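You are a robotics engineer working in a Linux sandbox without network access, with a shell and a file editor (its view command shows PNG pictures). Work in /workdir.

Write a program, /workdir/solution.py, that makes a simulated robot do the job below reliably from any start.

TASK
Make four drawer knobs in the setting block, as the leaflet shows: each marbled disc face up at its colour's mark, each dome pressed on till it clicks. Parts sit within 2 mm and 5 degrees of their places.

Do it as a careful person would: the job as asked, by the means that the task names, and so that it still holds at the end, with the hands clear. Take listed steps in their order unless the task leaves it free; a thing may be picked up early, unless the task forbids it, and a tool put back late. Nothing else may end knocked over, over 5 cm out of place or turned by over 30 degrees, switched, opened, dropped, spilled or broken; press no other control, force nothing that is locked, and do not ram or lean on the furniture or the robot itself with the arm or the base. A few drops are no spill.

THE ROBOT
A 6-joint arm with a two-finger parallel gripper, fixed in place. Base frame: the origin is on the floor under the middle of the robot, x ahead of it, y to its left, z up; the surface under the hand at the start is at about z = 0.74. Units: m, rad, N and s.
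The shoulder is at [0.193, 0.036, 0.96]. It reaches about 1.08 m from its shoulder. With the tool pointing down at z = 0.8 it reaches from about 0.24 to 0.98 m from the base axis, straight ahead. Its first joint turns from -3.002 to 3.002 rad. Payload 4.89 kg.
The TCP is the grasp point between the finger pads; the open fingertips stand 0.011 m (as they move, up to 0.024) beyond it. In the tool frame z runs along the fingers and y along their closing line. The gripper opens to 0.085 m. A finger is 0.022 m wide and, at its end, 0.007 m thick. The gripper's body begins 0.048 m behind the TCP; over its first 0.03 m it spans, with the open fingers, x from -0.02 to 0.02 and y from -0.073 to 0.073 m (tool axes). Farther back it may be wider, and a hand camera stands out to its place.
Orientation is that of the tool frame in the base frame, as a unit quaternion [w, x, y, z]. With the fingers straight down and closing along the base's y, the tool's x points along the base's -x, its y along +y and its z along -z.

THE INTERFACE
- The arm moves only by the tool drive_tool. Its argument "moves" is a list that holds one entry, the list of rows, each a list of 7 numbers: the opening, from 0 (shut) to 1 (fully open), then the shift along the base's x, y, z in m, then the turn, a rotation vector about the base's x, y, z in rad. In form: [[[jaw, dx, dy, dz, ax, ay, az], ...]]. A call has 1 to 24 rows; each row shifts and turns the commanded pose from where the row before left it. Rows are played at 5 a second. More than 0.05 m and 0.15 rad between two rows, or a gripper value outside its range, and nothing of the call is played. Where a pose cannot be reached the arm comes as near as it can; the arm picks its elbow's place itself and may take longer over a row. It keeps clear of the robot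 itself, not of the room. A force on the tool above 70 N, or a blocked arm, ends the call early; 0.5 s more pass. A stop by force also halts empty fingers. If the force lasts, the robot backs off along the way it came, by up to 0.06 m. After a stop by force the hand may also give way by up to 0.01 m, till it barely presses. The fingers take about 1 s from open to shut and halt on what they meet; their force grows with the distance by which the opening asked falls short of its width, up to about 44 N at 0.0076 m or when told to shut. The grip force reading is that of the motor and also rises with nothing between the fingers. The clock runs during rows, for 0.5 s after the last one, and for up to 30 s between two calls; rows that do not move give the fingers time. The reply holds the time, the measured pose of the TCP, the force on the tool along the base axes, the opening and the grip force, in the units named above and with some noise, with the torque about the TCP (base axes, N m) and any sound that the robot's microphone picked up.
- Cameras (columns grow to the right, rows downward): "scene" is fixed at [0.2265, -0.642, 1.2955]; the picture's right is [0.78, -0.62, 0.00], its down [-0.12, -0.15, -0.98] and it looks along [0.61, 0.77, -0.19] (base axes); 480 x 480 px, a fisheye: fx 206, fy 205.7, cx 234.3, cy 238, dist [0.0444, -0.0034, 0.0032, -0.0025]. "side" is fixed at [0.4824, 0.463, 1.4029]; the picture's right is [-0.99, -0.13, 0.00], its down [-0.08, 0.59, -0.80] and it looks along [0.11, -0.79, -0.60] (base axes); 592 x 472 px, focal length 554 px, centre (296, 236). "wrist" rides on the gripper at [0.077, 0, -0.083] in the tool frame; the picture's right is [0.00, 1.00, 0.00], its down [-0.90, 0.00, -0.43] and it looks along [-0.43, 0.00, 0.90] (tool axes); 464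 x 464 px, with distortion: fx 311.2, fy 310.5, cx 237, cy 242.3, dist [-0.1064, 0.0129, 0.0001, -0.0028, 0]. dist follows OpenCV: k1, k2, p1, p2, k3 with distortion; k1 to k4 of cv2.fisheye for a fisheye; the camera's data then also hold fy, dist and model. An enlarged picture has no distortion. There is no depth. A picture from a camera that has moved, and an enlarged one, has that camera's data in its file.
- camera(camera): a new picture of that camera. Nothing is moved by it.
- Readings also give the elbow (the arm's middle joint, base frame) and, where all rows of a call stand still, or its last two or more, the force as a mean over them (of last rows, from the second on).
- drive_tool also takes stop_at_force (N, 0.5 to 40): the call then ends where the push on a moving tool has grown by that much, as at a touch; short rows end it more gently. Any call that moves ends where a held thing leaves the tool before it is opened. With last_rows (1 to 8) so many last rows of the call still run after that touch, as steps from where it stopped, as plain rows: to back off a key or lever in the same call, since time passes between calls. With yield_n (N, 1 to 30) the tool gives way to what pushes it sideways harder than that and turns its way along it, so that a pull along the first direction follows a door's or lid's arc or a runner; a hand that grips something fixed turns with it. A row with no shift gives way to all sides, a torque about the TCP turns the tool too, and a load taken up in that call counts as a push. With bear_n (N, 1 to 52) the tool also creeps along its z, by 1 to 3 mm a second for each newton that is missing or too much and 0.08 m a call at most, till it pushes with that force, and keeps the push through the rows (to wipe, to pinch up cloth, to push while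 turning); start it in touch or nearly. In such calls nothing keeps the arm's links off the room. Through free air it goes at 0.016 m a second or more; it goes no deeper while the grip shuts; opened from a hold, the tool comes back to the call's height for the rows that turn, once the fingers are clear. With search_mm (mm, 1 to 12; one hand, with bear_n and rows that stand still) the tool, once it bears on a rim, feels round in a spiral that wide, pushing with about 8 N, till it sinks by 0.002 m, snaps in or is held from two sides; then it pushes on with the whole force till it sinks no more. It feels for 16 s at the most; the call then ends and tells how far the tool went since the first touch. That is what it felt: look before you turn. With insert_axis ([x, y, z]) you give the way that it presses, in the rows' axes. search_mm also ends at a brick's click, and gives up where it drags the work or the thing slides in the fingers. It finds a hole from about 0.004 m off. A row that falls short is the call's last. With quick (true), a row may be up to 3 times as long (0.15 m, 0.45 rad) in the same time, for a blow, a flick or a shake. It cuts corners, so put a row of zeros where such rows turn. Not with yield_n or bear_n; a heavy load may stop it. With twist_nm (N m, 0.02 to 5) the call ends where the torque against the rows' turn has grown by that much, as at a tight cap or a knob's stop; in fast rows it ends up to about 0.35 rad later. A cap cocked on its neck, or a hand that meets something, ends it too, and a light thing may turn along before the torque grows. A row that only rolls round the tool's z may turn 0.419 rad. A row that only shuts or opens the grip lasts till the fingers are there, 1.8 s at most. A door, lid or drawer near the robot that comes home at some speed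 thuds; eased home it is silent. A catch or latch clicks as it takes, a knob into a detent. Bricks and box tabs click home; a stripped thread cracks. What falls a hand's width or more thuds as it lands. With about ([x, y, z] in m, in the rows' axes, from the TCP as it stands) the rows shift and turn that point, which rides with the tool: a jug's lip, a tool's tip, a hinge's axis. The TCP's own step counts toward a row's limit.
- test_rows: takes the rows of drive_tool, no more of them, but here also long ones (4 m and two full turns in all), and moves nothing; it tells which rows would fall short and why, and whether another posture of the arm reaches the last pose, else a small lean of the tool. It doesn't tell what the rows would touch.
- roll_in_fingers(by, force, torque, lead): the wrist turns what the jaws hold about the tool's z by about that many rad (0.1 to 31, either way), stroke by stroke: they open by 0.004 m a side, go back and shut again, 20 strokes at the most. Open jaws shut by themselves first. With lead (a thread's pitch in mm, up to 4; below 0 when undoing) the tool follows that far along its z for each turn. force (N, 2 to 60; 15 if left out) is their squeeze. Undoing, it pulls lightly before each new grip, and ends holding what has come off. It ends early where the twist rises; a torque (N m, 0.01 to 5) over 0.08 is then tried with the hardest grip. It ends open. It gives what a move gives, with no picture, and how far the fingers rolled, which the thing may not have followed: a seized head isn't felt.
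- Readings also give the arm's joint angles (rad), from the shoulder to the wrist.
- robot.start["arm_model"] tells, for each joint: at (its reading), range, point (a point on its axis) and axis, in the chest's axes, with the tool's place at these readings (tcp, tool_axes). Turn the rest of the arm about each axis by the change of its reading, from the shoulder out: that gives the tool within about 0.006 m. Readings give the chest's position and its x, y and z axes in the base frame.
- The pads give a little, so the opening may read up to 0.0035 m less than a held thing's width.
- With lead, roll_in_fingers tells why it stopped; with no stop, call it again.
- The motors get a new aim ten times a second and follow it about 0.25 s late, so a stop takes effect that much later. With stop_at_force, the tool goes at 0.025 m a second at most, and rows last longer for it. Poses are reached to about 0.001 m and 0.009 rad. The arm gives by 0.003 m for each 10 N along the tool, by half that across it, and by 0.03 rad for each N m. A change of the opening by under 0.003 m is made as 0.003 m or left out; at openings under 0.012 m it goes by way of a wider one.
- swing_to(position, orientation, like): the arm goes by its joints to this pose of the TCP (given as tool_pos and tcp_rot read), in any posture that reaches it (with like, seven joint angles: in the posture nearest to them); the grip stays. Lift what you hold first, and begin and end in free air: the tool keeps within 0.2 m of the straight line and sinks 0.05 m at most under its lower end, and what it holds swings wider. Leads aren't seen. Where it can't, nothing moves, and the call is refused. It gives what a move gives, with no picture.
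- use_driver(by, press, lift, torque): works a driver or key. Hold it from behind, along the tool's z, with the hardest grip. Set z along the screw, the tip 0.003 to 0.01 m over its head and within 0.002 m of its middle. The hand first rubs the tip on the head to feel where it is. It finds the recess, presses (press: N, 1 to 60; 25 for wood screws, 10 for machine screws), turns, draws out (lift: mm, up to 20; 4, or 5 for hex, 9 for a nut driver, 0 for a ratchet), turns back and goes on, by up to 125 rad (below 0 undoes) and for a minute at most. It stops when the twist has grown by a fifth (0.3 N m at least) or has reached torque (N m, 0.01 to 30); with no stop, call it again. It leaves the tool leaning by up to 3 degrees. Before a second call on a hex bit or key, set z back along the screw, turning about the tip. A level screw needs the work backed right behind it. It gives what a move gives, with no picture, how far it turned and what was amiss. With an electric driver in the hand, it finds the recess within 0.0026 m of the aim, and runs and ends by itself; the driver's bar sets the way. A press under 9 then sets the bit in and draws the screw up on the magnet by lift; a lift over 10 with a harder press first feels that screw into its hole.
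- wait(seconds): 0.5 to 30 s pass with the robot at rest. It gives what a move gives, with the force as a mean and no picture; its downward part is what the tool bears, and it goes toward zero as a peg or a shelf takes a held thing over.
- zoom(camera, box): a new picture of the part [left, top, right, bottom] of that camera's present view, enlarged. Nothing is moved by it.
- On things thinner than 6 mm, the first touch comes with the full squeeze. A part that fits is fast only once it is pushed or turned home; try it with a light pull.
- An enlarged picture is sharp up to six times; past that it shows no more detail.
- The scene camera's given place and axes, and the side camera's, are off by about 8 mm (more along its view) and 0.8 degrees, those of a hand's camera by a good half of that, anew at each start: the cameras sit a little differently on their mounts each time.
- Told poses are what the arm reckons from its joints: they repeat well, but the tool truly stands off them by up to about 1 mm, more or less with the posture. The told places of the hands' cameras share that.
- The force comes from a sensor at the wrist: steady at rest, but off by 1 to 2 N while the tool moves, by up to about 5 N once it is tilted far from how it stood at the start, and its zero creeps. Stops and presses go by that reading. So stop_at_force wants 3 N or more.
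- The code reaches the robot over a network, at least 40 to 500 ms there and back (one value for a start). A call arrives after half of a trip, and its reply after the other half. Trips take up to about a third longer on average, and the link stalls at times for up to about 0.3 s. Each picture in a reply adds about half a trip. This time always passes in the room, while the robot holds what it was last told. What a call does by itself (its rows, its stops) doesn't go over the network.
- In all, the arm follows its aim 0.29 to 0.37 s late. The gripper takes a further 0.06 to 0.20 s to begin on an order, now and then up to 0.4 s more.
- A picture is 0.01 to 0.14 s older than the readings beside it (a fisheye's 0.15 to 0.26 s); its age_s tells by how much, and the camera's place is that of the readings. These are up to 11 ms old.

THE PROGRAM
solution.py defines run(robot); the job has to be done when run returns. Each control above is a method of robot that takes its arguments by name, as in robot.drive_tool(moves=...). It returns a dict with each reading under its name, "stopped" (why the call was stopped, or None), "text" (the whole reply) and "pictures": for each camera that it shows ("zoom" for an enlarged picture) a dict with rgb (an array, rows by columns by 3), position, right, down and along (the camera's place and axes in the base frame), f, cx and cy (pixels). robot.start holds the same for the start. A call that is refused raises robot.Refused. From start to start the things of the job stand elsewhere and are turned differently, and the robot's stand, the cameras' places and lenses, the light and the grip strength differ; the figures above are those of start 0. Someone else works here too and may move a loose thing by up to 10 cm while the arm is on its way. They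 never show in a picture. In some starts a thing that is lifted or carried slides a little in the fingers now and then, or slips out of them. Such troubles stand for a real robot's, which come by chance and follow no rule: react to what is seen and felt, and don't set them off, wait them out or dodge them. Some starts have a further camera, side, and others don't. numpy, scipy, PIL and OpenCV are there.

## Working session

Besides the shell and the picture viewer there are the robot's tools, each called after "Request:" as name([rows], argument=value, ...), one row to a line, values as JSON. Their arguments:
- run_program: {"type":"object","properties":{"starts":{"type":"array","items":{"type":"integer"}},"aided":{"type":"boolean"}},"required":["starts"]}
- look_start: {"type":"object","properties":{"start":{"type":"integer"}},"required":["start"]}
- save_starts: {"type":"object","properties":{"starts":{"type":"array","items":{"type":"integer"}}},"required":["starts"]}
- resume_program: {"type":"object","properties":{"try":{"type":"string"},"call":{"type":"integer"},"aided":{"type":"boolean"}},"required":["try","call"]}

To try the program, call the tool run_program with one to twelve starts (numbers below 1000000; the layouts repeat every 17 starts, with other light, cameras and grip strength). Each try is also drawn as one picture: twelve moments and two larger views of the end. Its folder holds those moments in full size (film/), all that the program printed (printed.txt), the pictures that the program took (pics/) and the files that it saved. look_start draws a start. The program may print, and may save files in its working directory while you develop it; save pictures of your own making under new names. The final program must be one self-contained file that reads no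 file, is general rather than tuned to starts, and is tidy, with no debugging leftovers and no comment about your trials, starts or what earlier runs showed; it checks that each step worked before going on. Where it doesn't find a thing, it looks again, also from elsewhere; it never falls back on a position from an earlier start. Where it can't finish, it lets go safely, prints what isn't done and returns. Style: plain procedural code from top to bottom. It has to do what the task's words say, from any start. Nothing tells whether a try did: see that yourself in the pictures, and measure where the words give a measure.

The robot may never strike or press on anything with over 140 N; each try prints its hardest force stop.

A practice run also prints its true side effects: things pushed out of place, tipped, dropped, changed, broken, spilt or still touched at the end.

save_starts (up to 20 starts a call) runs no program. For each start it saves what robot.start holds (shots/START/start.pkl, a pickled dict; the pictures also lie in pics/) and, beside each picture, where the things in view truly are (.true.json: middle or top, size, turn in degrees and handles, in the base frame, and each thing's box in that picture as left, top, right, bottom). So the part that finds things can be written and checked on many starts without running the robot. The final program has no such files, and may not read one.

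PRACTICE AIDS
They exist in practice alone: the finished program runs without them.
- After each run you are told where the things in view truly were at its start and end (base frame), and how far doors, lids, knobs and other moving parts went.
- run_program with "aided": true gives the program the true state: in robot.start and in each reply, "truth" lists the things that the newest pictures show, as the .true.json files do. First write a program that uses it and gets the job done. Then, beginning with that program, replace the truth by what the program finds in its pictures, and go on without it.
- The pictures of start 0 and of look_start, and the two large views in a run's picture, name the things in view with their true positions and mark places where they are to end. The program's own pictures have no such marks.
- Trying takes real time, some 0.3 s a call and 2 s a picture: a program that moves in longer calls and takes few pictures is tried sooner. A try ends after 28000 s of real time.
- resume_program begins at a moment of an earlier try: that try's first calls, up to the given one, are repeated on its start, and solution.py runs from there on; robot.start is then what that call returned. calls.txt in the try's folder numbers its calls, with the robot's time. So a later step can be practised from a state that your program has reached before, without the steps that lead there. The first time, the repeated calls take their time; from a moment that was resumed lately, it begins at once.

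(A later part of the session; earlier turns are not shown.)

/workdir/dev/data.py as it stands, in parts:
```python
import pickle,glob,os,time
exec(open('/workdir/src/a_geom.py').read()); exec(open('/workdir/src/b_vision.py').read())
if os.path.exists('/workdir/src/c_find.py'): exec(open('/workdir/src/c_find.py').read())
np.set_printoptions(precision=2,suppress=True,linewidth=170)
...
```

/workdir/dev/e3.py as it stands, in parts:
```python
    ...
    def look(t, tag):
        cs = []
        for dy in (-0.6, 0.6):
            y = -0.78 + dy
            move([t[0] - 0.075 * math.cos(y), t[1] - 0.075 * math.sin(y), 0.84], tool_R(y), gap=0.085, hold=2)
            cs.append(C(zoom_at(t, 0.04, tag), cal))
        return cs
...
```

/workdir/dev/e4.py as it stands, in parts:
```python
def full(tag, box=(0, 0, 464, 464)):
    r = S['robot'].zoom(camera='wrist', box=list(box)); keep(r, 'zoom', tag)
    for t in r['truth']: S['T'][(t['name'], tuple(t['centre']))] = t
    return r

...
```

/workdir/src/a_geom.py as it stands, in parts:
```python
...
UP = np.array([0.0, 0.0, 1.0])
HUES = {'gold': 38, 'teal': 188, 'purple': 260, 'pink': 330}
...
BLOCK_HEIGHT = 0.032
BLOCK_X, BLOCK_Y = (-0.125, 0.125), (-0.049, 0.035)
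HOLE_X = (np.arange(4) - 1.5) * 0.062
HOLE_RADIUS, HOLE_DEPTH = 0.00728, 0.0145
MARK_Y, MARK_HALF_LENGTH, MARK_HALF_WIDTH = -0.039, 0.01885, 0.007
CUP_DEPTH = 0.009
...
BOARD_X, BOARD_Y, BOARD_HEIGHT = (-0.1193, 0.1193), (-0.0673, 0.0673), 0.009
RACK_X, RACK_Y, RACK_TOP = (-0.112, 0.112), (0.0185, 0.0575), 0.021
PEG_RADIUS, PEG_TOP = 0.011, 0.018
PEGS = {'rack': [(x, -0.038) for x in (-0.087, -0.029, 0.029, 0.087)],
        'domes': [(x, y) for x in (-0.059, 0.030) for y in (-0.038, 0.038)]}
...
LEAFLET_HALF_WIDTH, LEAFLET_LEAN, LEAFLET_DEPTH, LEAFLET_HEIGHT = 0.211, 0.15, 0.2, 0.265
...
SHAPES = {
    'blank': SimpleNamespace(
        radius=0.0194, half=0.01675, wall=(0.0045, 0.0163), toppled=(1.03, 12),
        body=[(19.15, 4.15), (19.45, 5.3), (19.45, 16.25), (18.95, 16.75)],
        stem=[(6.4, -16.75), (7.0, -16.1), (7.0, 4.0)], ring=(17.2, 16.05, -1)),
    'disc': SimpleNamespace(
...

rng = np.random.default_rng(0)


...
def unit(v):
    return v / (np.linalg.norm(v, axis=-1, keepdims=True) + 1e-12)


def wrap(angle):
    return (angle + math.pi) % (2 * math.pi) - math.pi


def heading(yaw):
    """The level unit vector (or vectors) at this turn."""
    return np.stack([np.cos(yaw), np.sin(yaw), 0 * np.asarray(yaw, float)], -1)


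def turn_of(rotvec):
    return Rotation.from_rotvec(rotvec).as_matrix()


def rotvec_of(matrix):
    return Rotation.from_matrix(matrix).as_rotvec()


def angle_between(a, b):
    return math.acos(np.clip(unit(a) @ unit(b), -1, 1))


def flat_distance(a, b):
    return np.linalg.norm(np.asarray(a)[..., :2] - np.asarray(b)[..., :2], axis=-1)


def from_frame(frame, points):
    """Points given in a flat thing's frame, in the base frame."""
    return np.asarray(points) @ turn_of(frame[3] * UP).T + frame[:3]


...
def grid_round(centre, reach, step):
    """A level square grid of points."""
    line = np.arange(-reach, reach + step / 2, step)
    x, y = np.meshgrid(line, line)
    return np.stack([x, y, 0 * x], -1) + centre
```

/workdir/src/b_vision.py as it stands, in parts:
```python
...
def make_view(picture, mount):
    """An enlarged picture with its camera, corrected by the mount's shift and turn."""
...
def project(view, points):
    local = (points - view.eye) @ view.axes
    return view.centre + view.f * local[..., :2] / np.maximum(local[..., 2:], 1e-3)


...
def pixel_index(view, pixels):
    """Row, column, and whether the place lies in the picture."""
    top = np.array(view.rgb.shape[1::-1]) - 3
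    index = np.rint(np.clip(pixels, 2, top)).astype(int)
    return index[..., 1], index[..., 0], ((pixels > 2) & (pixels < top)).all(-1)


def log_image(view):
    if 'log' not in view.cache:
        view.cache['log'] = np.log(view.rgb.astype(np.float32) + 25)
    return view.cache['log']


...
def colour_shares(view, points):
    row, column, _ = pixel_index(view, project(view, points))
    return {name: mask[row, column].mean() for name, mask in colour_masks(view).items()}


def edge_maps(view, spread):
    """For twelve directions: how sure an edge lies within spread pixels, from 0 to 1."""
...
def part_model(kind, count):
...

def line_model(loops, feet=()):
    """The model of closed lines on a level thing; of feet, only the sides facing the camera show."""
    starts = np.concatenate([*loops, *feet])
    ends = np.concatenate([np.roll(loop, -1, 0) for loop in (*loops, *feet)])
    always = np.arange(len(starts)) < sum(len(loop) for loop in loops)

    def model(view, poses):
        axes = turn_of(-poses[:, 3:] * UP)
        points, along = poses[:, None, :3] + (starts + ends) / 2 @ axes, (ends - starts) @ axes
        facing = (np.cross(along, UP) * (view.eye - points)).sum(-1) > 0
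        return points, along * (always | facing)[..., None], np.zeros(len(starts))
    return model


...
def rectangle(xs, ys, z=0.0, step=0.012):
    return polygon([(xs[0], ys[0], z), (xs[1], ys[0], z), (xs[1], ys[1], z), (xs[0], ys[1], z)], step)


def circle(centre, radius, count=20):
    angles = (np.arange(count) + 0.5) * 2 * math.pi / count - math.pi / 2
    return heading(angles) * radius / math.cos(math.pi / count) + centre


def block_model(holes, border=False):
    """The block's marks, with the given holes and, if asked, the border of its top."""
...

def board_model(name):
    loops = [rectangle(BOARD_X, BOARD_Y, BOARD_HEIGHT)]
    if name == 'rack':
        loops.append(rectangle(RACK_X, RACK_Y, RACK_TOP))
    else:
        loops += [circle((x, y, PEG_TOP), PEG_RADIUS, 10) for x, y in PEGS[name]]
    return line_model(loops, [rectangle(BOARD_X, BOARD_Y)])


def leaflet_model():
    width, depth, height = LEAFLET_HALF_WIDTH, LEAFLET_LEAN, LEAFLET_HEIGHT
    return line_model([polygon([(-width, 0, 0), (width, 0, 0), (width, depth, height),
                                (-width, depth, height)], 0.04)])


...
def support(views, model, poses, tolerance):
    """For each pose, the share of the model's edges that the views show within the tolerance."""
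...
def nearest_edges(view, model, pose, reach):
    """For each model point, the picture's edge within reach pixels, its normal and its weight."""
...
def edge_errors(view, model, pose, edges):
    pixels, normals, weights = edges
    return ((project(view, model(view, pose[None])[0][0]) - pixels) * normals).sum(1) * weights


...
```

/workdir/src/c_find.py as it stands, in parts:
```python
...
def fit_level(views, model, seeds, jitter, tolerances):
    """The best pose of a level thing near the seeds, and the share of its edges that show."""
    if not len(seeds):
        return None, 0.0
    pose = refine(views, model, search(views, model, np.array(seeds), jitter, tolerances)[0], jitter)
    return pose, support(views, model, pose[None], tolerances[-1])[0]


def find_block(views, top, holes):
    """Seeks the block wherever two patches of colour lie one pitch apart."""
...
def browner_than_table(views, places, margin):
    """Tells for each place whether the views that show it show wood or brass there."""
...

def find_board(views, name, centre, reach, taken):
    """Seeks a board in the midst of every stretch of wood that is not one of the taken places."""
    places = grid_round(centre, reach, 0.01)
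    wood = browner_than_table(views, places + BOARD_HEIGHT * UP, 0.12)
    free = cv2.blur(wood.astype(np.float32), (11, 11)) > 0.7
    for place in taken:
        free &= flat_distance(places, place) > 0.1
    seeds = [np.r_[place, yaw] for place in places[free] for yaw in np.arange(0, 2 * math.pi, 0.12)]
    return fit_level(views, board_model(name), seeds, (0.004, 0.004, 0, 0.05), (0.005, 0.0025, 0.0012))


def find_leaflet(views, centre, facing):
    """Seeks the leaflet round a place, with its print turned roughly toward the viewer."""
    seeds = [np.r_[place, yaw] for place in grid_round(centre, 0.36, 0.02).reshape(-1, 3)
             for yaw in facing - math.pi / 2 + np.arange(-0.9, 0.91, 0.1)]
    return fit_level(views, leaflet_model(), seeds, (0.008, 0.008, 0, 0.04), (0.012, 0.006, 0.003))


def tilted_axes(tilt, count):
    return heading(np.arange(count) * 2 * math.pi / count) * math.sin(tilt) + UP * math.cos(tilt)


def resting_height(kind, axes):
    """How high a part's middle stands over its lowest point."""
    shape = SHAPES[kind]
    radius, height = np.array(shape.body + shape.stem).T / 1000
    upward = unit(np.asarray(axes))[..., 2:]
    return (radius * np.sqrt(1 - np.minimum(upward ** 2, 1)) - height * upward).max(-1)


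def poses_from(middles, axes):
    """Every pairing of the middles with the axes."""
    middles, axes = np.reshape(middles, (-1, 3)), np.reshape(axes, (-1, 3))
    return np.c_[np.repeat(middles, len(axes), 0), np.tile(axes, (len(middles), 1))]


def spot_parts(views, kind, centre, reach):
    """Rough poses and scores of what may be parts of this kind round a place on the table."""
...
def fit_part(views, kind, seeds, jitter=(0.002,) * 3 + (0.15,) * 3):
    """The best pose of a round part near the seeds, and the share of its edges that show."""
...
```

```bash
cd /workdir && python - <<'E'
s=open('src/c_find.py').read()
a=s.index('def find_board('); b=s.index('def find_leaflet')
s=s[:a]+'''def find_outline(views, centre, reach, yaws, taken):
    """Seeks a board's outline in the midst of every stretch of wood but the taken places."""
    places = grid_round(centre, reach, 0.01)
    wood = browner_than_table(views, places + BOARD_HEIGHT * UP, 0.1)
    free = cv2.blur(wood.astype(np.float32), (9, 9)) > 0.6
    for place in taken:
        free &= flat_distance(places, place) > 0.1
    seeds = [np.r_[place, yaw] for place in places[free] for yaw in yaws]
    model = line_model([rectangle(BOARD_X, BOARD_Y, 0.7 * BOARD_HEIGHT, 0.024)], tint=-0.12)
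    return fit_level(views, model, seeds, (0.004, 0.004, 0, 0.05), (0.005, 0.003))


def name_boards(views, outlines):
    """Tells the two boards apart, and which way each is turned, by what stands on them."""
    def best_turn(name, outline):
        discs = [circle((x, y, PEG_TOP + 0.004), SHAPES['disc'].radius) for x, y in PEGS[name]]
        model = line_model(board_details(name) + (discs if name == 'rack' else []))
        poses = outline + np.array([(0, 0, 0, 0), (0, 0, 0, math.pi)])
        scores = support(views, model, poses, 0.003)
        return poses[scores.argmax()], scores.max()

    choices = [{name: best_turn(name, outline) for name, outline in zip(names, outlines)}
               for names in itertools.permutations(PEGS)]
    best = max(choices, key=lambda choice: sum(score for _, score in choice.values()))
    return {name: pose for name, (pose, _) in best.items()}


'''+s[b:]
s+='''def seeds_round(kind, rough):
    """Poses of any tilt whose wall lies about where that of the rough pose does."""
    axes = [[UP]]
    if kind != 'disc':
        axes += [[-UP], tilted_axes(0.4, 8), tilted_axes(1.03, 16), tilted_axes(1.57, 16)]
    wall = np.mean(SHAPES[kind].wall)
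    step = 0.0015 if kind == 'disc' else 0.003
    places = [grid_round(rough[:3] + wall * rough[3:] + z * UP, 0.006, step)
              for z in np.arange(-0.009, 0.0091, step)]
    seeds = poses_from(places, np.concatenate([*axes, [rough[3:]]]))
    seeds[:, :3] -= wall * seeds[:, 3:]
    return seeds


def disc_face(views, pose, radius=0.012):
    """How much of each colour a disc's upper face shows, and how strongly it is marbled."""
    points = grid_round(pose[:3], radius, 0.0004).reshape(-1, 3)
    points = points[flat_distance(points, pose) < radius]
    shares = [colour_shares(view, points) for view in views]
    marbling = max(np.ptp(np.quantile(log_image(view)[pixel_index(view, project(view, points))[:2]],
                                      (0.1, 0.95), axis=0), axis=0).max() for view in views)
    return {name: np.mean([share[name] for share in shares]) for name in HUES}, marbling


'''
open('src/c_find.py','w').write(s)
s=open('src/b_vision.py').read()
s=s.replace("def line_model(loops, feet=()):","def line_model(loops, feet=(), tint=0.0):").replace("(always | facing)[..., None], np.zeros(len(starts))","(always | facing)[..., None], np.full(len(starts), tint)")
a=s.index('def board_model'); b=s.index('def leaflet_model')
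s=s[:a]+'''def board_details(name):
    if name == 'rack':
        return [rectangle(RACK_X, RACK_Y, RACK_TOP)]
    return [circle((x, y, PEG_TOP), PEG_RADIUS, 10) for x, y in PEGS[name]]


def board_model(name):
    return line_model([rectangle(BOARD_X, BOARD_Y, BOARD_HEIGHT), *board_details(name)],
                      feet=[rectangle(BOARD_X, BOARD_Y)])


'''+s[b:]
open('src/b_vision.py','w').write(s)
s=open('src/a_geom.py').read()
s=s.replace('''rng = np.random.default_rng(0)
''','''HOME = {'blank': 'rack', 'disc': 'rack', 'dome': 'domes'}

# Tilts at which a part may be let go on the table, best first.  It then stands, falls upright
# or lies so that the next grasp can turn it further.
RESTING_TILTS = {'blank': (0, 1.03, 1.3, 1.5), 'disc': (0, 0.5, 1.0, 1.3, 1.4),
                 'dome': (0, 0.25, 0.5, math.pi / 2)}

# ---------------------------------------------------------------- the robot

FULL_GAP, PAD_HALF_WIDTH = 0.085, 0.011
HAND_LENGTH, WRIST_LENGTH, WRIST_OFFSET = 0.242, 0.1, 0.134
UPPER_ARM, FOREARM = 0.425, 0.392
PLAY = 0.008            # how much wider than a part the fingers open round it
CARRY_HEIGHT = 0.078    # fingers and parts travel this far over the table, above finished knobs
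CLUTTER_HEIGHT = 0.2    # what the arm allows for beyond the work

rng = np.random.default_rng(0)


class Setback(Exception):
    """A step did not work; the job goes on after a new look."""
''')
open('src/a_geom.py','w').write(s)
E
cat > src/d_room.py <<'E'
# ---------------------------------------------------------------- room to move
# What is in the way is kept as upright columns: x, y, turn, half length, half width, rounding
# and top.  The robot is a set of balls: x, y, z and radius.

def box_column(frame, xs, ys, height):
    x, y, top = from_frame(frame, (np.mean(xs), np.mean(ys), height))
    return x, y, frame[3], np.ptp(xs) / 2, np.ptp(ys) / 2, 0, top


def round_column(top, radius):
    return top[0], top[1], 0, 0, 0, radius, top[2]


def seated_pose(job, kind, hole):
    rim = 2 * SHAPES['blank'].half - HOLE_DEPTH
    foot = {'blank': -HOLE_DEPTH, 'disc': rim - CUP_DEPTH, 'dome': rim - CUP_DEPTH + 2 * SHAPES['disc'].half}
    return np.r_[from_frame(job.block, (HOLE_X[hole], 0, foot[kind] + SHAPES[kind].half)), UP]


def columns_of(job):
    """The table, then all that is known to stand on it."""
    columns = [round_column(job.table * UP, 9.0)]
    if job.block is not None:
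        columns.append(box_column(job.block, BLOCK_X, BLOCK_Y, 0))
    for kind, hole in job.done:
        columns.append(round_column(seated_pose(job, kind, hole)[:3] + SHAPES[kind].half * UP,
                                    SHAPES[kind].radius))
    for name, board in job.boards.items():
        columns.append(box_column(board, BOARD_X, BOARD_Y, BOARD_HEIGHT))
        columns += [round_column(from_frame(board, (x, y, PEG_TOP)), PEG_RADIUS) for x, y in PEGS[name]]
        if name == 'rack':
            columns.append(box_column(board, RACK_X, RACK_Y, RACK_TOP))
    if job.leaflet is not None:
        xs = -LEAFLET_HALF_WIDTH - 0.01, LEAFLET_HALF_WIDTH + 0.01
        columns += [box_column(job.leaflet, xs, (LEAFLET_LEAN * k / 6 - 0.005, LEAFLET_DEPTH),
                               LEAFLET_HEIGHT * (k + 1) / 6) for k in range(6)]
    for kind, pose in job.loose:
        columns.append(round_column(pose[:3] + resting_height(kind, -pose[3:]) * UP,
                                    SHAPES[kind].radius + 0.001 + 0.004 * flat_distance(pose[3:], UP)))
    return np.array(columns)


def column_gaps(columns, points):
    """How far each point lies beside and above each column."""
    x, y = points[..., :1] - columns[:, 0], points[..., 1:2] - columns[:, 1]
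    c, s = np.cos(columns[:, 2]), np.sin(columns[:, 2])
    beside = np.hypot(np.maximum(abs(x * c + y * s) - columns[:, 3], 0),
                      np.maximum(abs(y * c - x * s) - columns[:, 4], 0)) - columns[:, 5]
    return beside, points[..., 2:] - columns[:, 6]


def closeness(columns, points, radii):
    """For each set of balls, a cost that grows near the columns and is infinite at a touch."""
    beside, above = column_gaps(columns, points)
    direct = np.hypot(np.maximum(beside, 0), np.maximum(above, 0)) - radii[:, None]
    gaps = np.maximum(direct, 3 * (above - radii[:, None])).min(1)
    return np.where(gaps < 0.0012, np.inf, 2 * np.maximum(1 - gaps / 0.006, 0) ** 2).sum(1)


def room_inside(job, points, place):
    """How far points lie inside the stretch between the robot and its work, which is free of walls."""
    known = [job.shoulder + 0.15 * heading(np.arange(8) * math.pi / 4), [place[:3]]]
    known += [from_frame(board, rectangle(BOARD_X, BOARD_Y)) for board in job.boards.values()]
    if job.block is not None:
        known.append(from_frame(job.block, rectangle(BLOCK_X, BLOCK_Y)))
    if job.leaflet is not None:
        known.append(from_frame(job.leaflet, [(-0.15, 0.08, 0), (0.15, 0.08, 0)]))
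    ways = heading(np.arange(36) * math.pi / 18).T
    return ((np.concatenate(known) @ ways).max(0) + 0.09 - points @ ways).min(-1)


def fingertip(gap):
    """How far the fingers end beyond the TCP."""
    return math.sqrt(0.0571 ** 2 - (gap / 2 - 0.006) ** 2) - 0.03258


def finger_points(gap):
    """Points on the ends of the fingers, at this gap and opened by the play."""
    sides = [(0, gap / 2), (0.012, gap / 2)]
    sides += [(back, (gap + PLAY) / 2 + 0.0075 + back / 3) for back in (0, 0.006, 0.012, 0.02)]
    return np.array([(x, sign * y, fingertip(gap) - back) for back, y in sides for sign in (-1, 1)
                     for x in np.linspace(-PAD_HALF_WIDTH, PAD_HALF_WIDTH, 4)])


def hand_balls(gap):
    knuckles = [(0, sign * y, z, radius) for sign in (-1, 1)
                for y, z, radius in ((gap / 2 + 0.022, -0.025, 0.021), (gap / 4 + 0.035, -0.058, 0.026))]
    body = [(0, 0, z, 0.047) for z in (-0.105, -0.145, -0.19)]
    return np.array(knuckles + body + [(0.082, 0, -0.094, 0.038), (0, 0, -HAND_LENGTH, 0.065)])


def arm_posture(job, positions, axes):
    """For poses of the tool: a cost of the posture (infinite out of reach) and points on the arm."""
    wrist = positions - HAND_LENGTH * axes[:, :, 2] - job.shoulder
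    pan = (np.arctan2(wrist[:, 1], wrist[:, 0])
           - np.arcsin(np.minimum(WRIST_OFFSET / flat_distance(wrist, 0 * UP), 1)))
    ahead, left = heading(pan), heading(pan + math.pi / 2)
    back = unit(np.cross(left, axes[:, :, 2]))
    knee = wrist + WRIST_LENGTH * back
    end = knee - WRIST_OFFSET * left
    span = np.linalg.norm(end, axis=1)
    lean = np.arctan2((end * ahead).sum(1), end[:, 2]) - np.arccos(np.clip(
        (UPPER_ARM ** 2 + span ** 2 - FOREARM ** 2) / (2 * UPPER_ARM * span), -1, 1))
    elbow = UPPER_ARM * (np.sin(lean)[:, None] * ahead + np.cos(lean)[:, None] * UP)
    roll = np.arccos(np.clip((back * axes[:, :, 0]).sum(1), -1, 1))
    reached = (span < UPPER_ARM + FOREARM - 0.008) & (roll < 2.85) & (axes[:, 2, 2] < -0.3)
    cost = 0.1 * roll ** 2 + 5 * np.maximum(-0.22 - lean, 0) + 20 * np.maximum(span - 0.77, 0)
    return np.where(reached, cost, np.inf), np.stack([knee, end, 0.7 * end + 0.3 * elbow], 1) + job.shoulder


def pose_costs(job, positions, axes, gap, place):
    """How awkward poses of the tool near a place are; infinite if out of reach or in touch."""
    costs, arm = arm_posture(job, positions, axes)
    columns, hand, fingers = columns_of(job), hand_balls(gap), finger_points(gap)
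    radii = np.r_[hand[:, 3], np.full(arm.shape[1], 0.065)]
    todo = np.flatnonzero(np.isfinite(costs))
    for some in (todo[k:k + 500] for k in range(0, len(todo), 500)):
        turned = axes[some].transpose(0, 2, 1)
        balls = np.concatenate([positions[some, None] + hand[:, :3] @ turned, arm[some]], 1)
        allowed = room_inside(job, balls, place) > radii
        allowed[:, len(hand):] |= arm[some, :, 2] - radii[-1] > job.table + CLUTTER_HEIGHT
        near = column_gaps(columns, positions[some])[0].min(0) < 0.07
        costs[some] += np.where(allowed.all(1), closeness(columns, balls, radii), np.inf)
        costs[some] += closeness(columns[near], positions[some, None] + fingers @ turned, 0 * fingers[:, 0])
    return costs


def free_spots(job):
    """Places between the robot and its work where a part may be set down, best first."""
    places = grid_round(np.r_[job.block[:2], job.table], 0.4, 0.02).reshape(-1, 3)
    room = column_gaps(columns_of(job)[1:], places)[0].min(1)
    out = flat_distance(places, job.shoulder)
    costs = abs(room - 0.13) + 0.1 * flat_distance(places, job.position) + np.maximum(0.52 - out, 0)
    costs[(room < 0.06) | (room_inside(job, places, job.block) < 0.12)] = np.inf
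    spots = []
    while len(spots) < 4 and np.isfinite(costs.min()):
        spots.append(places[costs.argmin()])
        costs[flat_distance(places, spots[-1]) < 0.06] = np.inf
    return spots


E
cat > src/e_arm.py <<'E'
# ---------------------------------------------------------------- moving and looking

def note_reading(job, reading):
    job.reading = reading
    job.position = np.array(reading['tool_pos'])
    job.axes = Rotation.from_quat(np.roll(reading['tcp_rot'], -1)).as_matrix()
    job.force = np.array(reading.get('mean force', reading['contact_force']))


def drive(job, steps, **options):
    """Plays steps (shift and turn) with the present grip; tells whether they were stopped."""
    for first in range(0, len(steps), 24):
        rows = [[job.opening, *map(float, step)] for step in steps[first:first + 24]]
        note_reading(job, job.robot.drive_tool(moves=[rows], **options))
        if job.held and job.reading['finger_gap'] < 2 * SHAPES[job.held].radius - 0.006:
            job.last_seen, job.held = job.position, None
            raise Setback('the part slipped in the fingers')
        if job.reading['stopped']:
            return True
    return False


def rest(job, rows=2):
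    drive(job, [np.zeros(6)] * rows)


def set_gap(job, gap):
    if job.opening != gap / FULL_GAP:
        job.opening = gap / FULL_GAP
        rest(job, 1)


def steps_through(positions, axes):
    return list(np.c_[np.diff(positions, axis=0), rotvec_of(axes[1:] @ axes[:-1].transpose(0, 2, 1))])


def straight_steps(shift, turn=0 * UP, pace=0.02):
    count = math.ceil(max(np.linalg.norm(shift) / pace, np.linalg.norm(turn) / 0.1, 1e-6))
    return [np.r_[shift, turn] / count] * count


def move_straight(job, position, axes=None, pace=0.02, **options):
    """Goes to a pose along a line, by pace a row; tells whether it was stopped on the way."""
    turn = 0 * UP if axes is None else rotvec_of(axes @ job.axes.T)
    stopped = drive(job, straight_steps(position - job.position, turn, pace) + [np.zeros(6)] * 2, **options)
    if stopped:
        rest(job)
    return stopped


def in_reach(job, steps):
    reply = job.robot.test_rows(moves=[[[job.opening, *map(float, step)] for step in steps]])
    return 'fall short' not in reply['text']


def bearing(job, place):
    return math.atan2(place[1] - job.shoulder[1], place[0] - job.shoulder[0])


def tool_axes(yaw, pitch=0.0):
    """The tool pointing down, the camera behind it as seen along yaw, the fingers pitched ahead."""
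    return turn_of(np.multiply.outer(yaw, UP)) @ turn_of((0, math.pi - pitch, 0))


def polar_pose(job, position, axes):
    """Bearing, distance and height, the tool's yaw from that bearing, and its lean."""
    lean = unit(np.cross(-UP, axes[:, 2])) * angle_between(-UP, axes[:, 2])
    behind = turn_of(-lean) @ axes[:, 0]
    yaw, way = math.atan2(-behind[1], -behind[0]), bearing(job, position)
    return np.r_[way, flat_distance(position, job.shoulder), position[2], wrap(yaw - way),
                 lean @ turn_of(yaw * UP)]


def arc_to(job, position, axes, count):
    """Poses on the way round the robot from where the tool is to another pose."""
    way = np.linspace(polar_pose(job, job.position, job.axes), polar_pose(job, position, axes), count + 1)
    positions = job.shoulder * (1, 1, 0) + heading(way[:, 0]) * way[:, 1:2] + way[:, 2:3] * UP
    return positions, turn_of((way[:, :1] + way[:, 3:4]) * UP) @ turn_of(way[:, 4:]) @ tool_axes(0.0)


def safe_heights(job, axes):
    """The heights of the TCP at which fingers, held part and hand clear all parts and the block."""
    gap = job.reading['finger_gap']
    balls = np.r_[hand_balls(gap), np.pad(finger_points(gap), ((0, 0), (0, 1)))]
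    depth = (balls[:, 3] - axes[..., 2, :] @ balls[:, :3].T).max(-1)
    if job.held:
        depth = np.maximum(depth, resting_height(job.held, axes @ job.grip[3:]) - axes[..., 2, :] @ job.grip[:3])
    return job.table + CARRY_HEIGHT + depth


def raised(job, positions, axes):
    return positions + np.maximum(safe_heights(job, axes) - positions[..., 2], 0)[..., None] * UP


def travel(job, position, axes, then=None):
    """Goes to a pose, or to the safe height over it; does nothing unless it, and then, can be reached."""
    goal = raised(job, position, axes)
    positions, turns = arc_to(job, goal, axes, 20)
    hand, columns = hand_balls(job.reading['finger_gap']), columns_of(job)
    for lift in np.arange(0, 0.3, 0.02):
        level = safe_heights(job, turns).max() + lift
        positions[:, 2] = np.maximum(positions[:, 2], level)
        balls = positions[:, None] + hand[:, :3] @ turns.transpose(0, 2, 1)
        if np.isfinite(closeness(columns, balls, hand[:, 3] + 0.01)
                       + closeness(columns, arm_posture(job, positions, turns)[1], np.full(3, 0.07))).all():
            break
    arc, rise, sink = steps_through(positions, turns), positions[0] - job.position, goal - positions[-1]
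    ends = [np.r_[shift, 0 * UP] for shift in (rise, sink, (position if then is None else then) - goal)]
    if not in_reach(job, ends[:1] + arc + ends[1:]):
        return False
    lengths = np.linalg.norm(np.reshape(arc, (-1, 2, 3)), axis=-1).max(0) * len(arc)
    positions, turns = arc_to(job, goal, axes, math.ceil(max(*lengths / (0.03, 0.12), 1)))
    positions[:, 2] = np.maximum(positions[:, 2], level)
    steps, still = steps_through(positions, turns), [np.zeros(6)]
    if rise[2] > 0.0005:
        steps = straight_steps(rise) + still + steps
    if sink[2] < -0.0005:
        steps += still + straight_steps(sink)
    if drive(job, steps + 2 * still) or np.linalg.norm(goal - job.position) > 0.006:
        rest(job, 4)
        raise Setback('the arm did not get where it was sent')
    return True


def travel_to_best(job, positions, axes, costs, then=None):
    """Travels to the cheapest of some poses that the arm can reach; gives its index, or None."""
    costs = costs.copy()
    for _ in range(10):
        best = costs.argmin()
        if np.isinf(costs[best]):
            break
        if travel(job, positions[best], axes[best], None if then is None else then[best]):
            return best
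        costs[np.linalg.norm(axes - axes[best], axis=(1, 2)) < 0.3] = np.inf
    return None


def wide_view(job):
    rows, columns = job.lens['rgb'].shape[:2]
    return make_view(job.robot.zoom(camera='wrist', box=[0, 0, columns, rows])['pictures']['zoom'], job.mount)


def view_of(job, place, reach):
    """An enlarged view of what lies within reach of a place."""
    lens = job.lens
    local = ((place - job.position) @ job.axes - job.camera_place) @ job.camera_axes
    matrix = np.array([[lens['f'], 0, lens['cx']], [0, lens.get('fy', lens['f']), lens['cy']], [0, 0, 1]])
    pixel = cv2.projectPoints(local[None], 0 * UP, 0 * UP, matrix, lens.get('dist'))[0].ravel()
    size = np.array(lens['rgb'].shape[1::-1])
    half = np.clip(reach * lens['f'] / local[2], size.max() / 12, size.min() / 2)
    pixel = np.clip(pixel, half, size - half)
    box = [int(value) for value in (*(pixel - half), *(pixel + half))]
    return make_view(job.robot.zoom(camera='wrist', box=box)['pictures']['zoom'], job.mount)


def views_round(job, place, reach, stances):
    """Views of a place, each as near as there is room to its stance: the turn from the robot's
    line of sight, the camera's distance, its slant from straight above, and the tool's pitch."""
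    turns = np.arange(-14, 15) * 0.16
    yaws, used, views = bearing(job, place) + turns, {}, []
    for turn, distance, slant, pitch in stances:
        axes = tool_axes(yaws, pitch)
        eyes = place + distance * (math.cos(slant) * UP - math.sin(slant) * heading(yaws))
        positions = raised(job, eyes - axes @ job.camera_place, axes)
        costs = pose_costs(job, positions, axes, job.reading['finger_gap'], place) + abs(turns - turn)
        best = travel_to_best(job, positions, axes, costs + used.get(slant, 0))
        if best is not None:
            used[slant] = used.get(slant, 0) + 4 * np.maximum(1 - abs(turns - turns[best]), 0)
            views.append(view_of(job, place, reach))
    if len(views) < min(len(stances), 2):
        raise Setback('there is no room to look')
    return views


E
cat > src/f_survey.py <<'E'
# ---------------------------------------------------------------- learning the workplace

def on_table(job, place):
    return np.r_[place[:2], job.table]


def open_holes(job, kind='blank'):
    return [hole for hole in range(len(HOLE_X)) if (kind, hole) not in job.done]


def seek_block(job):
    """Finds the block from high up: first by turning the wrist alone, then from other places."""
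    first, out = bearing(job, job.position), flat_distance(job.position, job.shoulder)
    for swing in (0, -0.4, 0.4, -0.8, 0.8):
        position = job.shoulder + heading(first + swing) * (0.48 if swing else np.clip(out, 0.48, 0.7))
        position[2] = job.table + 0.36
        for turn, pitch in ((0, 0.1), (1.1, 0.3), (-1.1, 0.3), (-2.1, 0.2), (0, 0.45), (2.1, 0.2)):
            if travel(job, position, tool_axes(first + swing + turn, pitch)):
                block, score = find_block([wide_view(job)], job.table + BLOCK_HEIGHT, open_holes(job))
                if score > 0.72:
                    job.block = block
                    return
    raise Setback('the setting block was not found')


def calibrate(job):
    """Finds how the camera truly sits, the block's exact pose and its colours, from four views."""
    stances = ((0.96, 0.2, 0.4, 0), (0, 0.23, 0.48, 0), (0, 0.215, 0.89, 0.5), (-0.96, 0.2, 0.4, 0))
    views = views_round(job, job.block[:3], 0.13, stances)
    model, edges = block_model(open_holes(job)), []
    seeds = [np.r_[place, job.block[3]] for z in (-0.012, -0.006, 0, 0.006, 0.012)
             for place in grid_round(job.block[:3] + z * UP, 0.024, 0.003).reshape(-1, 3)]
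    for view in views:
        pose, score = fit_level([view], model, seeds, (0.002, 0.002, 0.003, 0.02), (0.002, 0.001))
        if score < 0.5 or len(views) < len(stances):
            raise Setback('the setting block is not where it was seen')
        edges.append(nearest_edges(view, model, pose, 2))
    fit = least_squares(
        lambda x: np.concatenate([edge_errors(make_view(view.picture, x[:6]), model, x[6:], found)
                                  for view, found in zip(views, edges)]),
        np.r_[job.mount, job.block], loss='cauchy', f_scale=0.4, x_scale=1e-3).x
    views = [make_view(view.picture, fit[:6]) for view in views]
    if min(support([view], model, fit[None, 6:], 0.0005)[0] for view in views) < 0.5:
        raise Setback('the views of the setting block do not agree')
    job.mount, job.block, job.table = fit[:6], fit[6:], fit[8] - BLOCK_HEIGHT
    marks = [disc_face(views, from_frame(job.block, (x, MARK_Y, 0)), 0.005)[0] for x in HOLE_X]
    job.colours = max(itertools.permutations(HUES),
                      key=lambda names: sum(mark[name] for mark, name in zip(marks, names)))


def map_work(job, spread):
    """Finds the leaflet and the two boards round the block."""
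    way, centre = bearing(job, job.block), on_table(job, job.block)
    out = max(0.5, flat_distance(centre, job.shoulder) - 0.15)
    far, near = [], []
    for swings, pitch, views in (((-1, 0, 1), 0.45, far), ((1, 0, -1), 0.12, near)):
        for swing in swings:
            position = on_table(job, job.shoulder) + heading(way + 0.3 * swing) * out + 0.36 * UP
            if travel(job, position, tool_axes(way + spread * swing, pitch)):
                views.append(wide_view(job))
    leaflet, score = find_leaflet(far or near, centre + 0.15 * heading(way), way)
    job.leaflet = leaflet if score > 0.45 else None
    outlines = []
    for _ in PEGS:
        outline, score = find_outline(near + far, centre, 0.5, np.arange(0, math.pi, 0.12), [centre, *outlines])
        if score < 0.35:
            raise Setback('a board was not found')
        outlines.append(outline)
    job.boards = name_boards(near + far, outlines)


def find_block_again(job):
    """Follows the block after it has been moved."""
    views = views_round(job, job.block[:3], 0.26, ((0, 0.36, 0.3, 0.05),))
    block, score = find_block(views, job.block[2], open_holes(job))
    if score > 0.6:
        job.block = block
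    else:
        seek_block(job)
    views = views_round(job, job.block[:3], 0.14, ((0, 0.26, 0.25, 0.05),))
    job.block, _ = fit_level(views, block_model(open_holes(job)), [job.block], (0.003, 0.003, 0, 0.02),
                             (0.002, 0.001))


def look_over(job, kind, centre):
    """Notes the boards and loose parts round a place; gives the likely parts of one kind."""
    set_gap(job, FULL_GAP)
    views = views_round(job, centre, 0.18, ((0.64, 0.35, 0.45, 0.2), (-0.64, 0.35, 0.45, 0.2)))
    for name, board in job.boards.items():
        if flat_distance(board, centre) < 0.12:
            others = [job.block] + [pose for other, pose in job.boards.items() if other != name]
            outline, score = find_outline(views, board[:3], 0.15, board[3] + np.arange(-0.6, 0.61, 0.12), others)
            if score > 0.4:
                job.boards[name], _ = fit_level(views, board_model(name), [outline], (0.002, 0.002, 0, 0.02),
                                                (0.002, 0.001))
    job.loose = [part for part in job.loose if flat_distance(part[1], centre) > 0.2]
    likely = []
    for sought in [k for k in SHAPES if k == kind or (HOME[k] == HOME[kind] and open_holes(job, k))]:
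        taken = [seated_pose(job, *entry) for entry in job.done] + [pose for _, pose in job.loose]
        found = [(pose, score) for pose, score in spot_parts(views, sought, centre, 0.19)
                 if score > 0.4 and all(flat_distance(pose, other) > 0.012 for other in taken)]
        found.sort(key=lambda entry: -entry[1])
        job.loose += [(sought, pose) for pose, score in found[:len(open_holes(job, sought))] if score > 0.56]
        if sought == kind:
            likely = found
    return [pose for pose, score in sorted(likely, key=lambda entry: 0.25 * failures_at(job, entry[0]) - entry[1])]


def failures_at(job, place):
    return sum(flat_distance(place, other) < 0.02 for other in job.failures)


def hover_of(job, kind, pose):
    """How far a part in this pose would float over what bears it; below zero if sunk into it."""
    ring = heading(np.arange(36) * math.pi / 18) @ frame_about(pose[3:]).T
    points = np.concatenate([pose[:3] + (radius * ring + height * pose[3:]) / 1000
                             for radius, height in SHAPES[kind].body + [(8, -1000 * SHAPES[kind].half)]])
    beside, above = column_gaps(columns_of(job), points)
    return np.maximum(np.where(beside > 0, beside, -1), above).min()


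def inspect(job, kind, rough):
    """Looks closely at what may be a part; gives its exact pose and its hole, or None."""
    set_gap(job, FULL_GAP)
    stances = [(-0.64, 0.225, 0.7, 0), (0.64, 0.225, 0.7, 0)]
    if kind == 'dome':
        stances.insert(1, (0, 0.22, 1.05, 0.4))
    views = views_round(job, rough[:3], 0.045, stances)
    job.loose = [part for part in job.loose if flat_distance(part[1], rough) > 0.02]
    jitter = (0.001,) * 3 + (0.06,) * 3
    pose, score = fit_part(views, kind, seeds_round(kind, rough), *([jitter] if kind == 'disc' else []))
    if kind == 'dome':
        # A dome's outline hardly tells up from down, so how it would rest has a say as well.
        twin = np.r_[pose[:3] + 2 * np.mean(SHAPES[kind].wall) * pose[3:], -pose[3:]]
        pose, score = max((pose, score), fit_part(views, kind, twin[None], jitter),
                          key=lambda fit: fit[1] - 30 * min(abs(hover_of(job, kind, fit[0])), 0.004))
    if score < 0.5:
        return None
    holes = holes_for(job, kind)
    if kind == 'disc':
        shares, marbling = disc_face(views, pose)
        pose[3:] *= 1 if marbling > 0.2 else -1
        holes = [hole for hole in holes if marbling <= 0.2
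                 or hole == max(open_holes(job, kind), key=lambda k: shares[job.colours[k]])]
    if abs(pose[5]) > math.cos(0.07):
        pose[3:] = UP * np.sign(pose[5])
    return SimpleNamespace(kind=kind, pose=pose, hole=holes[0]) if holes else None


E
cat > src/g_task.py <<'E'
# ---------------------------------------------------------------- grasping
# A grip is the pose of the held part in the tool's frame.

def frame_about(axis):
    """Axes whose third is the given one and whose second is level."""
    side = unit(np.cross(UP, axis)) if abs(axis[2]) < 0.9999 else np.array([0.0, 1.0, 0.0])
    return np.array([np.cross(side, axis), side, axis]).T


def tool_poses(grips, middle, axis, tilt=0.0):
    """For each grip, the poses of the tool all round an axis that bring the part's middle to a
    place, with the part leaning by tilt from that axis."""
    leans = np.arctan2(grips[:, 3], grips[:, 5]) + tilt
    spins = turn_of(np.arange(36)[:, None] * math.pi / 18 * UP)
    axes = frame_about(axis) @ spins @ turn_of(-leans[:, None] * (0, 1, 0))[:, None]
    positions = middle - (axes @ grips[:, None, :3, None])[..., 0]
    return positions.reshape(-1, 3), axes.reshape(-1, 3, 3)


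def possible_grips(kind, leans):
    """Grips with enough of the part's wall between the pads, and what each falls short of the best."""
    shape = SHAPES[kind]
    tip, wall = fingertip(2 * shape.radius), np.linspace(*shape.wall, 41)
    wanted = min(0.7 * np.ptp(wall), 0.008)
    grips, costs = [], []
    for lean, x, depth in itertools.product(leans, (0, -0.004, 0.004, -0.008, 0.008, -0.01, 0.01),
                                            np.arange(-0.0003, 0.007, 0.001)):
        axis, centre = np.array([math.sin(lean), 0, -math.cos(lean)]), np.array([x, 0, tip - depth])
        line = centre + (wall - wall.mean())[:, None] * axis
        held = np.mean((abs(line[:, 0]) < PAD_HALF_WIDTH) & (line[:, 2] < tip)) * np.ptp(wall)
        if held > 0.65 * wanted:
            grips.append(np.r_[centre - wall.mean() * axis, axis])
            costs.append(4 * max(1 - held / wanted, 0) + (x / 0.007) ** 2)
    return np.array(grips), np.array(costs)


def holding_costs(job, kind, positions, axes, place):
    costs = pose_costs(job, positions, axes, 2 * SHAPES[kind].radius, place)
    return costs + 2 * (1 + axes[:, 2, 2]) + np.where(abs(axes[:, 2, 1]) < 0.45, 2 * abs(axes[:, 2, 1]), np.inf)


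def seating_poses(job, part, grips):
    """Poses of the tool at which the part is far enough in to be let go, with their costs."""
    short = {'blank': 0, 'disc': CUP_DEPTH - 0.0005, 'dome': 0.0012}[part.kind]
    middle = seated_pose(job, part.kind, part.hole)[:3] + short * UP
    positions, axes = tool_poses(grips, middle, UP)
    return positions, axes, holding_costs(job, part.kind, positions, axes, middle)


def resting_poses(job, kind, grips, spot, tilt):
    """Poses of the tool at which the part touches the table with a tilt, with their costs."""
    middle = spot + resting_height(kind, tilted_axes(tilt, 1)[0]) * UP
    positions, axes = tool_poses(grips, middle, UP, tilt)
    return positions, axes, holding_costs(job, kind, positions, axes, spot)


def reach_for(job, part):
    """Brings the open hand over a part so that it can be seated or, failing that, set down nearer
    to upright.  Gives the pose to shut at, and whether the part can then be seated."""
    tilt = angle_between(part.pose[3:], UP)
    limit = {'blank': 0.8, 'disc': 0.01, 'dome': 0.27}[part.kind]
    for resting in (None, *[t for t in RESTING_TILTS[part.kind] if t < tilt - 0.1], tilt):
        leans = np.arange(-24, 24) * math.pi / 24
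        if resting is None:
            leans = leans[(abs(leans) < limit) & (abs(leans) > tilt - 1.27)]
        else:
            leans = leans[(abs(abs(leans) - tilt) < 1.27) & (abs(abs(leans) - resting) < 1.27)]
        spots = free_spots(job)
        if not len(leans) or (resting is not None and not spots):
            continue
        grips, costs = possible_grips(part.kind, leans)
        if resting is None:
            after = seating_poses(job, part, grips)[2]
        else:
            after = np.min([resting_poses(job, part.kind, grips, spots[0], way)[2]
                            for way in {resting, -resting}], 0)
        costs += after.reshape(len(grips), -1).min(1)
        grips, costs = grips[np.isfinite(costs)], costs[np.isfinite(costs)]
        if not len(grips):
            continue
        positions, axes = tool_poses(grips, part.pose[:3], part.pose[3:])
        spins = len(positions) // len(grips)
        costs = np.repeat(costs, spins) + holding_costs(job, part.kind, positions, axes, part.pose)
        costs += rng.random(len(costs)) * failures_at(job, part.pose)
        best = travel_to_best(job, positions + 0.05 * way_out(axes), axes, costs, then=positions)
        if best is not None:
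            job.grip = grips[best // spins]
            return positions[best], axes[best], resting is None
    raise Setback(f'there is no room to take a {part.kind}')


def way_out(axes):
    """The most upward way along the faces of the pads."""
    return unit(UP - axes[..., 1] * axes[..., 2:, 1])


def pick_up(job, part):
    """Takes a part; tells whether it is held so that it can be seated."""
    width, model = 2 * SHAPES[part.kind].radius, part_model(part.kind, 72)
    position, axes, seatable = reach_for(job, part)
    seeds = poses_from(grid_round(part.pose[:3], 0.002, 0.001), part.pose[3:])
    pose, score = fit_part([view_of(job, part.pose[:3], 0.04)], part.kind, seeds, (0.0007, 0.0007, 0, 0, 0, 0))
    if score < 0.35 or flat_distance(pose, part.pose) > 0.003:
        raise Setback(f'the {part.kind} is no longer where it was')
    position = position + pose[:3] - part.pose[:3]
    set_gap(job, width + PLAY)
    move_straight(job, position + 0.04 * way_out(axes), axes)
    for height, pace in ((0.018, 0.005), (0.0, 0.002)):
        if move_straight(job, position + height * way_out(axes), axes, pace, stop_at_force=4):
            if np.linalg.norm(job.position - position) > 0.002:
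                raise Setback(f'the fingers met something beside the {part.kind}')
            move_straight(job, job.position + 0.0012 * UP)
    set_gap(job, 0.0)
    rest(job)
    if abs(job.reading['finger_gap'] - width) > 0.0025:
        set_gap(job, width + PLAY)
        raise Setback(f'the {part.kind} was not gripped as planned')
    job.held = part.kind
    move_straight(job, job.position + 0.016 * UP, pace=0.004)
    return seatable


def look_at_grip(job):
    """Measures how the part sits between the pads; gives how far it has shifted since last known."""
    view = view_of(job, job.position + job.axes @ job.grip[:3], 0.034)
    view.eye, view.axes = (view.eye - job.position) @ job.axes, job.axes.T @ view.axes
    middles = grid_round(0 * UP, 0.009, 0.0015)[..., [0, 2, 1]] + job.grip[:3]
    axes = turn_of(np.arange(-3, 4)[:, None] * (0, 0.15, 0)) @ job.grip[3:]
    grip, score = fit_part([view], job.held, poses_from(middles, axes), (0.001, 0.0005, 0.001, 0.05, 0, 0.05))
    if score > 0.4:
        job.grip = grip
    return score > 0.4


def let_go(job):
    """Opens the fingers just clear of the part and draws them off it."""
    width, job.held = job.reading['finger_gap'], None
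    set_gap(job, min(width + PLAY, FULL_GAP))
    rest(job, 3)
    move_straight(job, job.position + 0.025 * way_out(job.axes), pace=0.006)


def is_bare(job, spot):
    view = views_round(job, spot, 0.07, ((0, 0.26, 0.2, 0),))[0]
    points = grid_round(spot, 0.04, 0.001)
    return edge_maps(view, 1).max(0)[pixel_index(view, project(view, points))[:2]].mean() < 0.03


def put_down(job):
    """Sets the held part on a bare stretch of the table, as near to upright as the grip allows."""
    kind = job.held
    for spot in free_spots(job):
        if not is_bare(job, spot):
            continue
        look_at_grip(job)
        for tilt in (*RESTING_TILTS[kind], math.pi):
            choices = [resting_poses(job, kind, job.grip[None], spot + 0.001 * UP, way) for way in (tilt, -tilt)]
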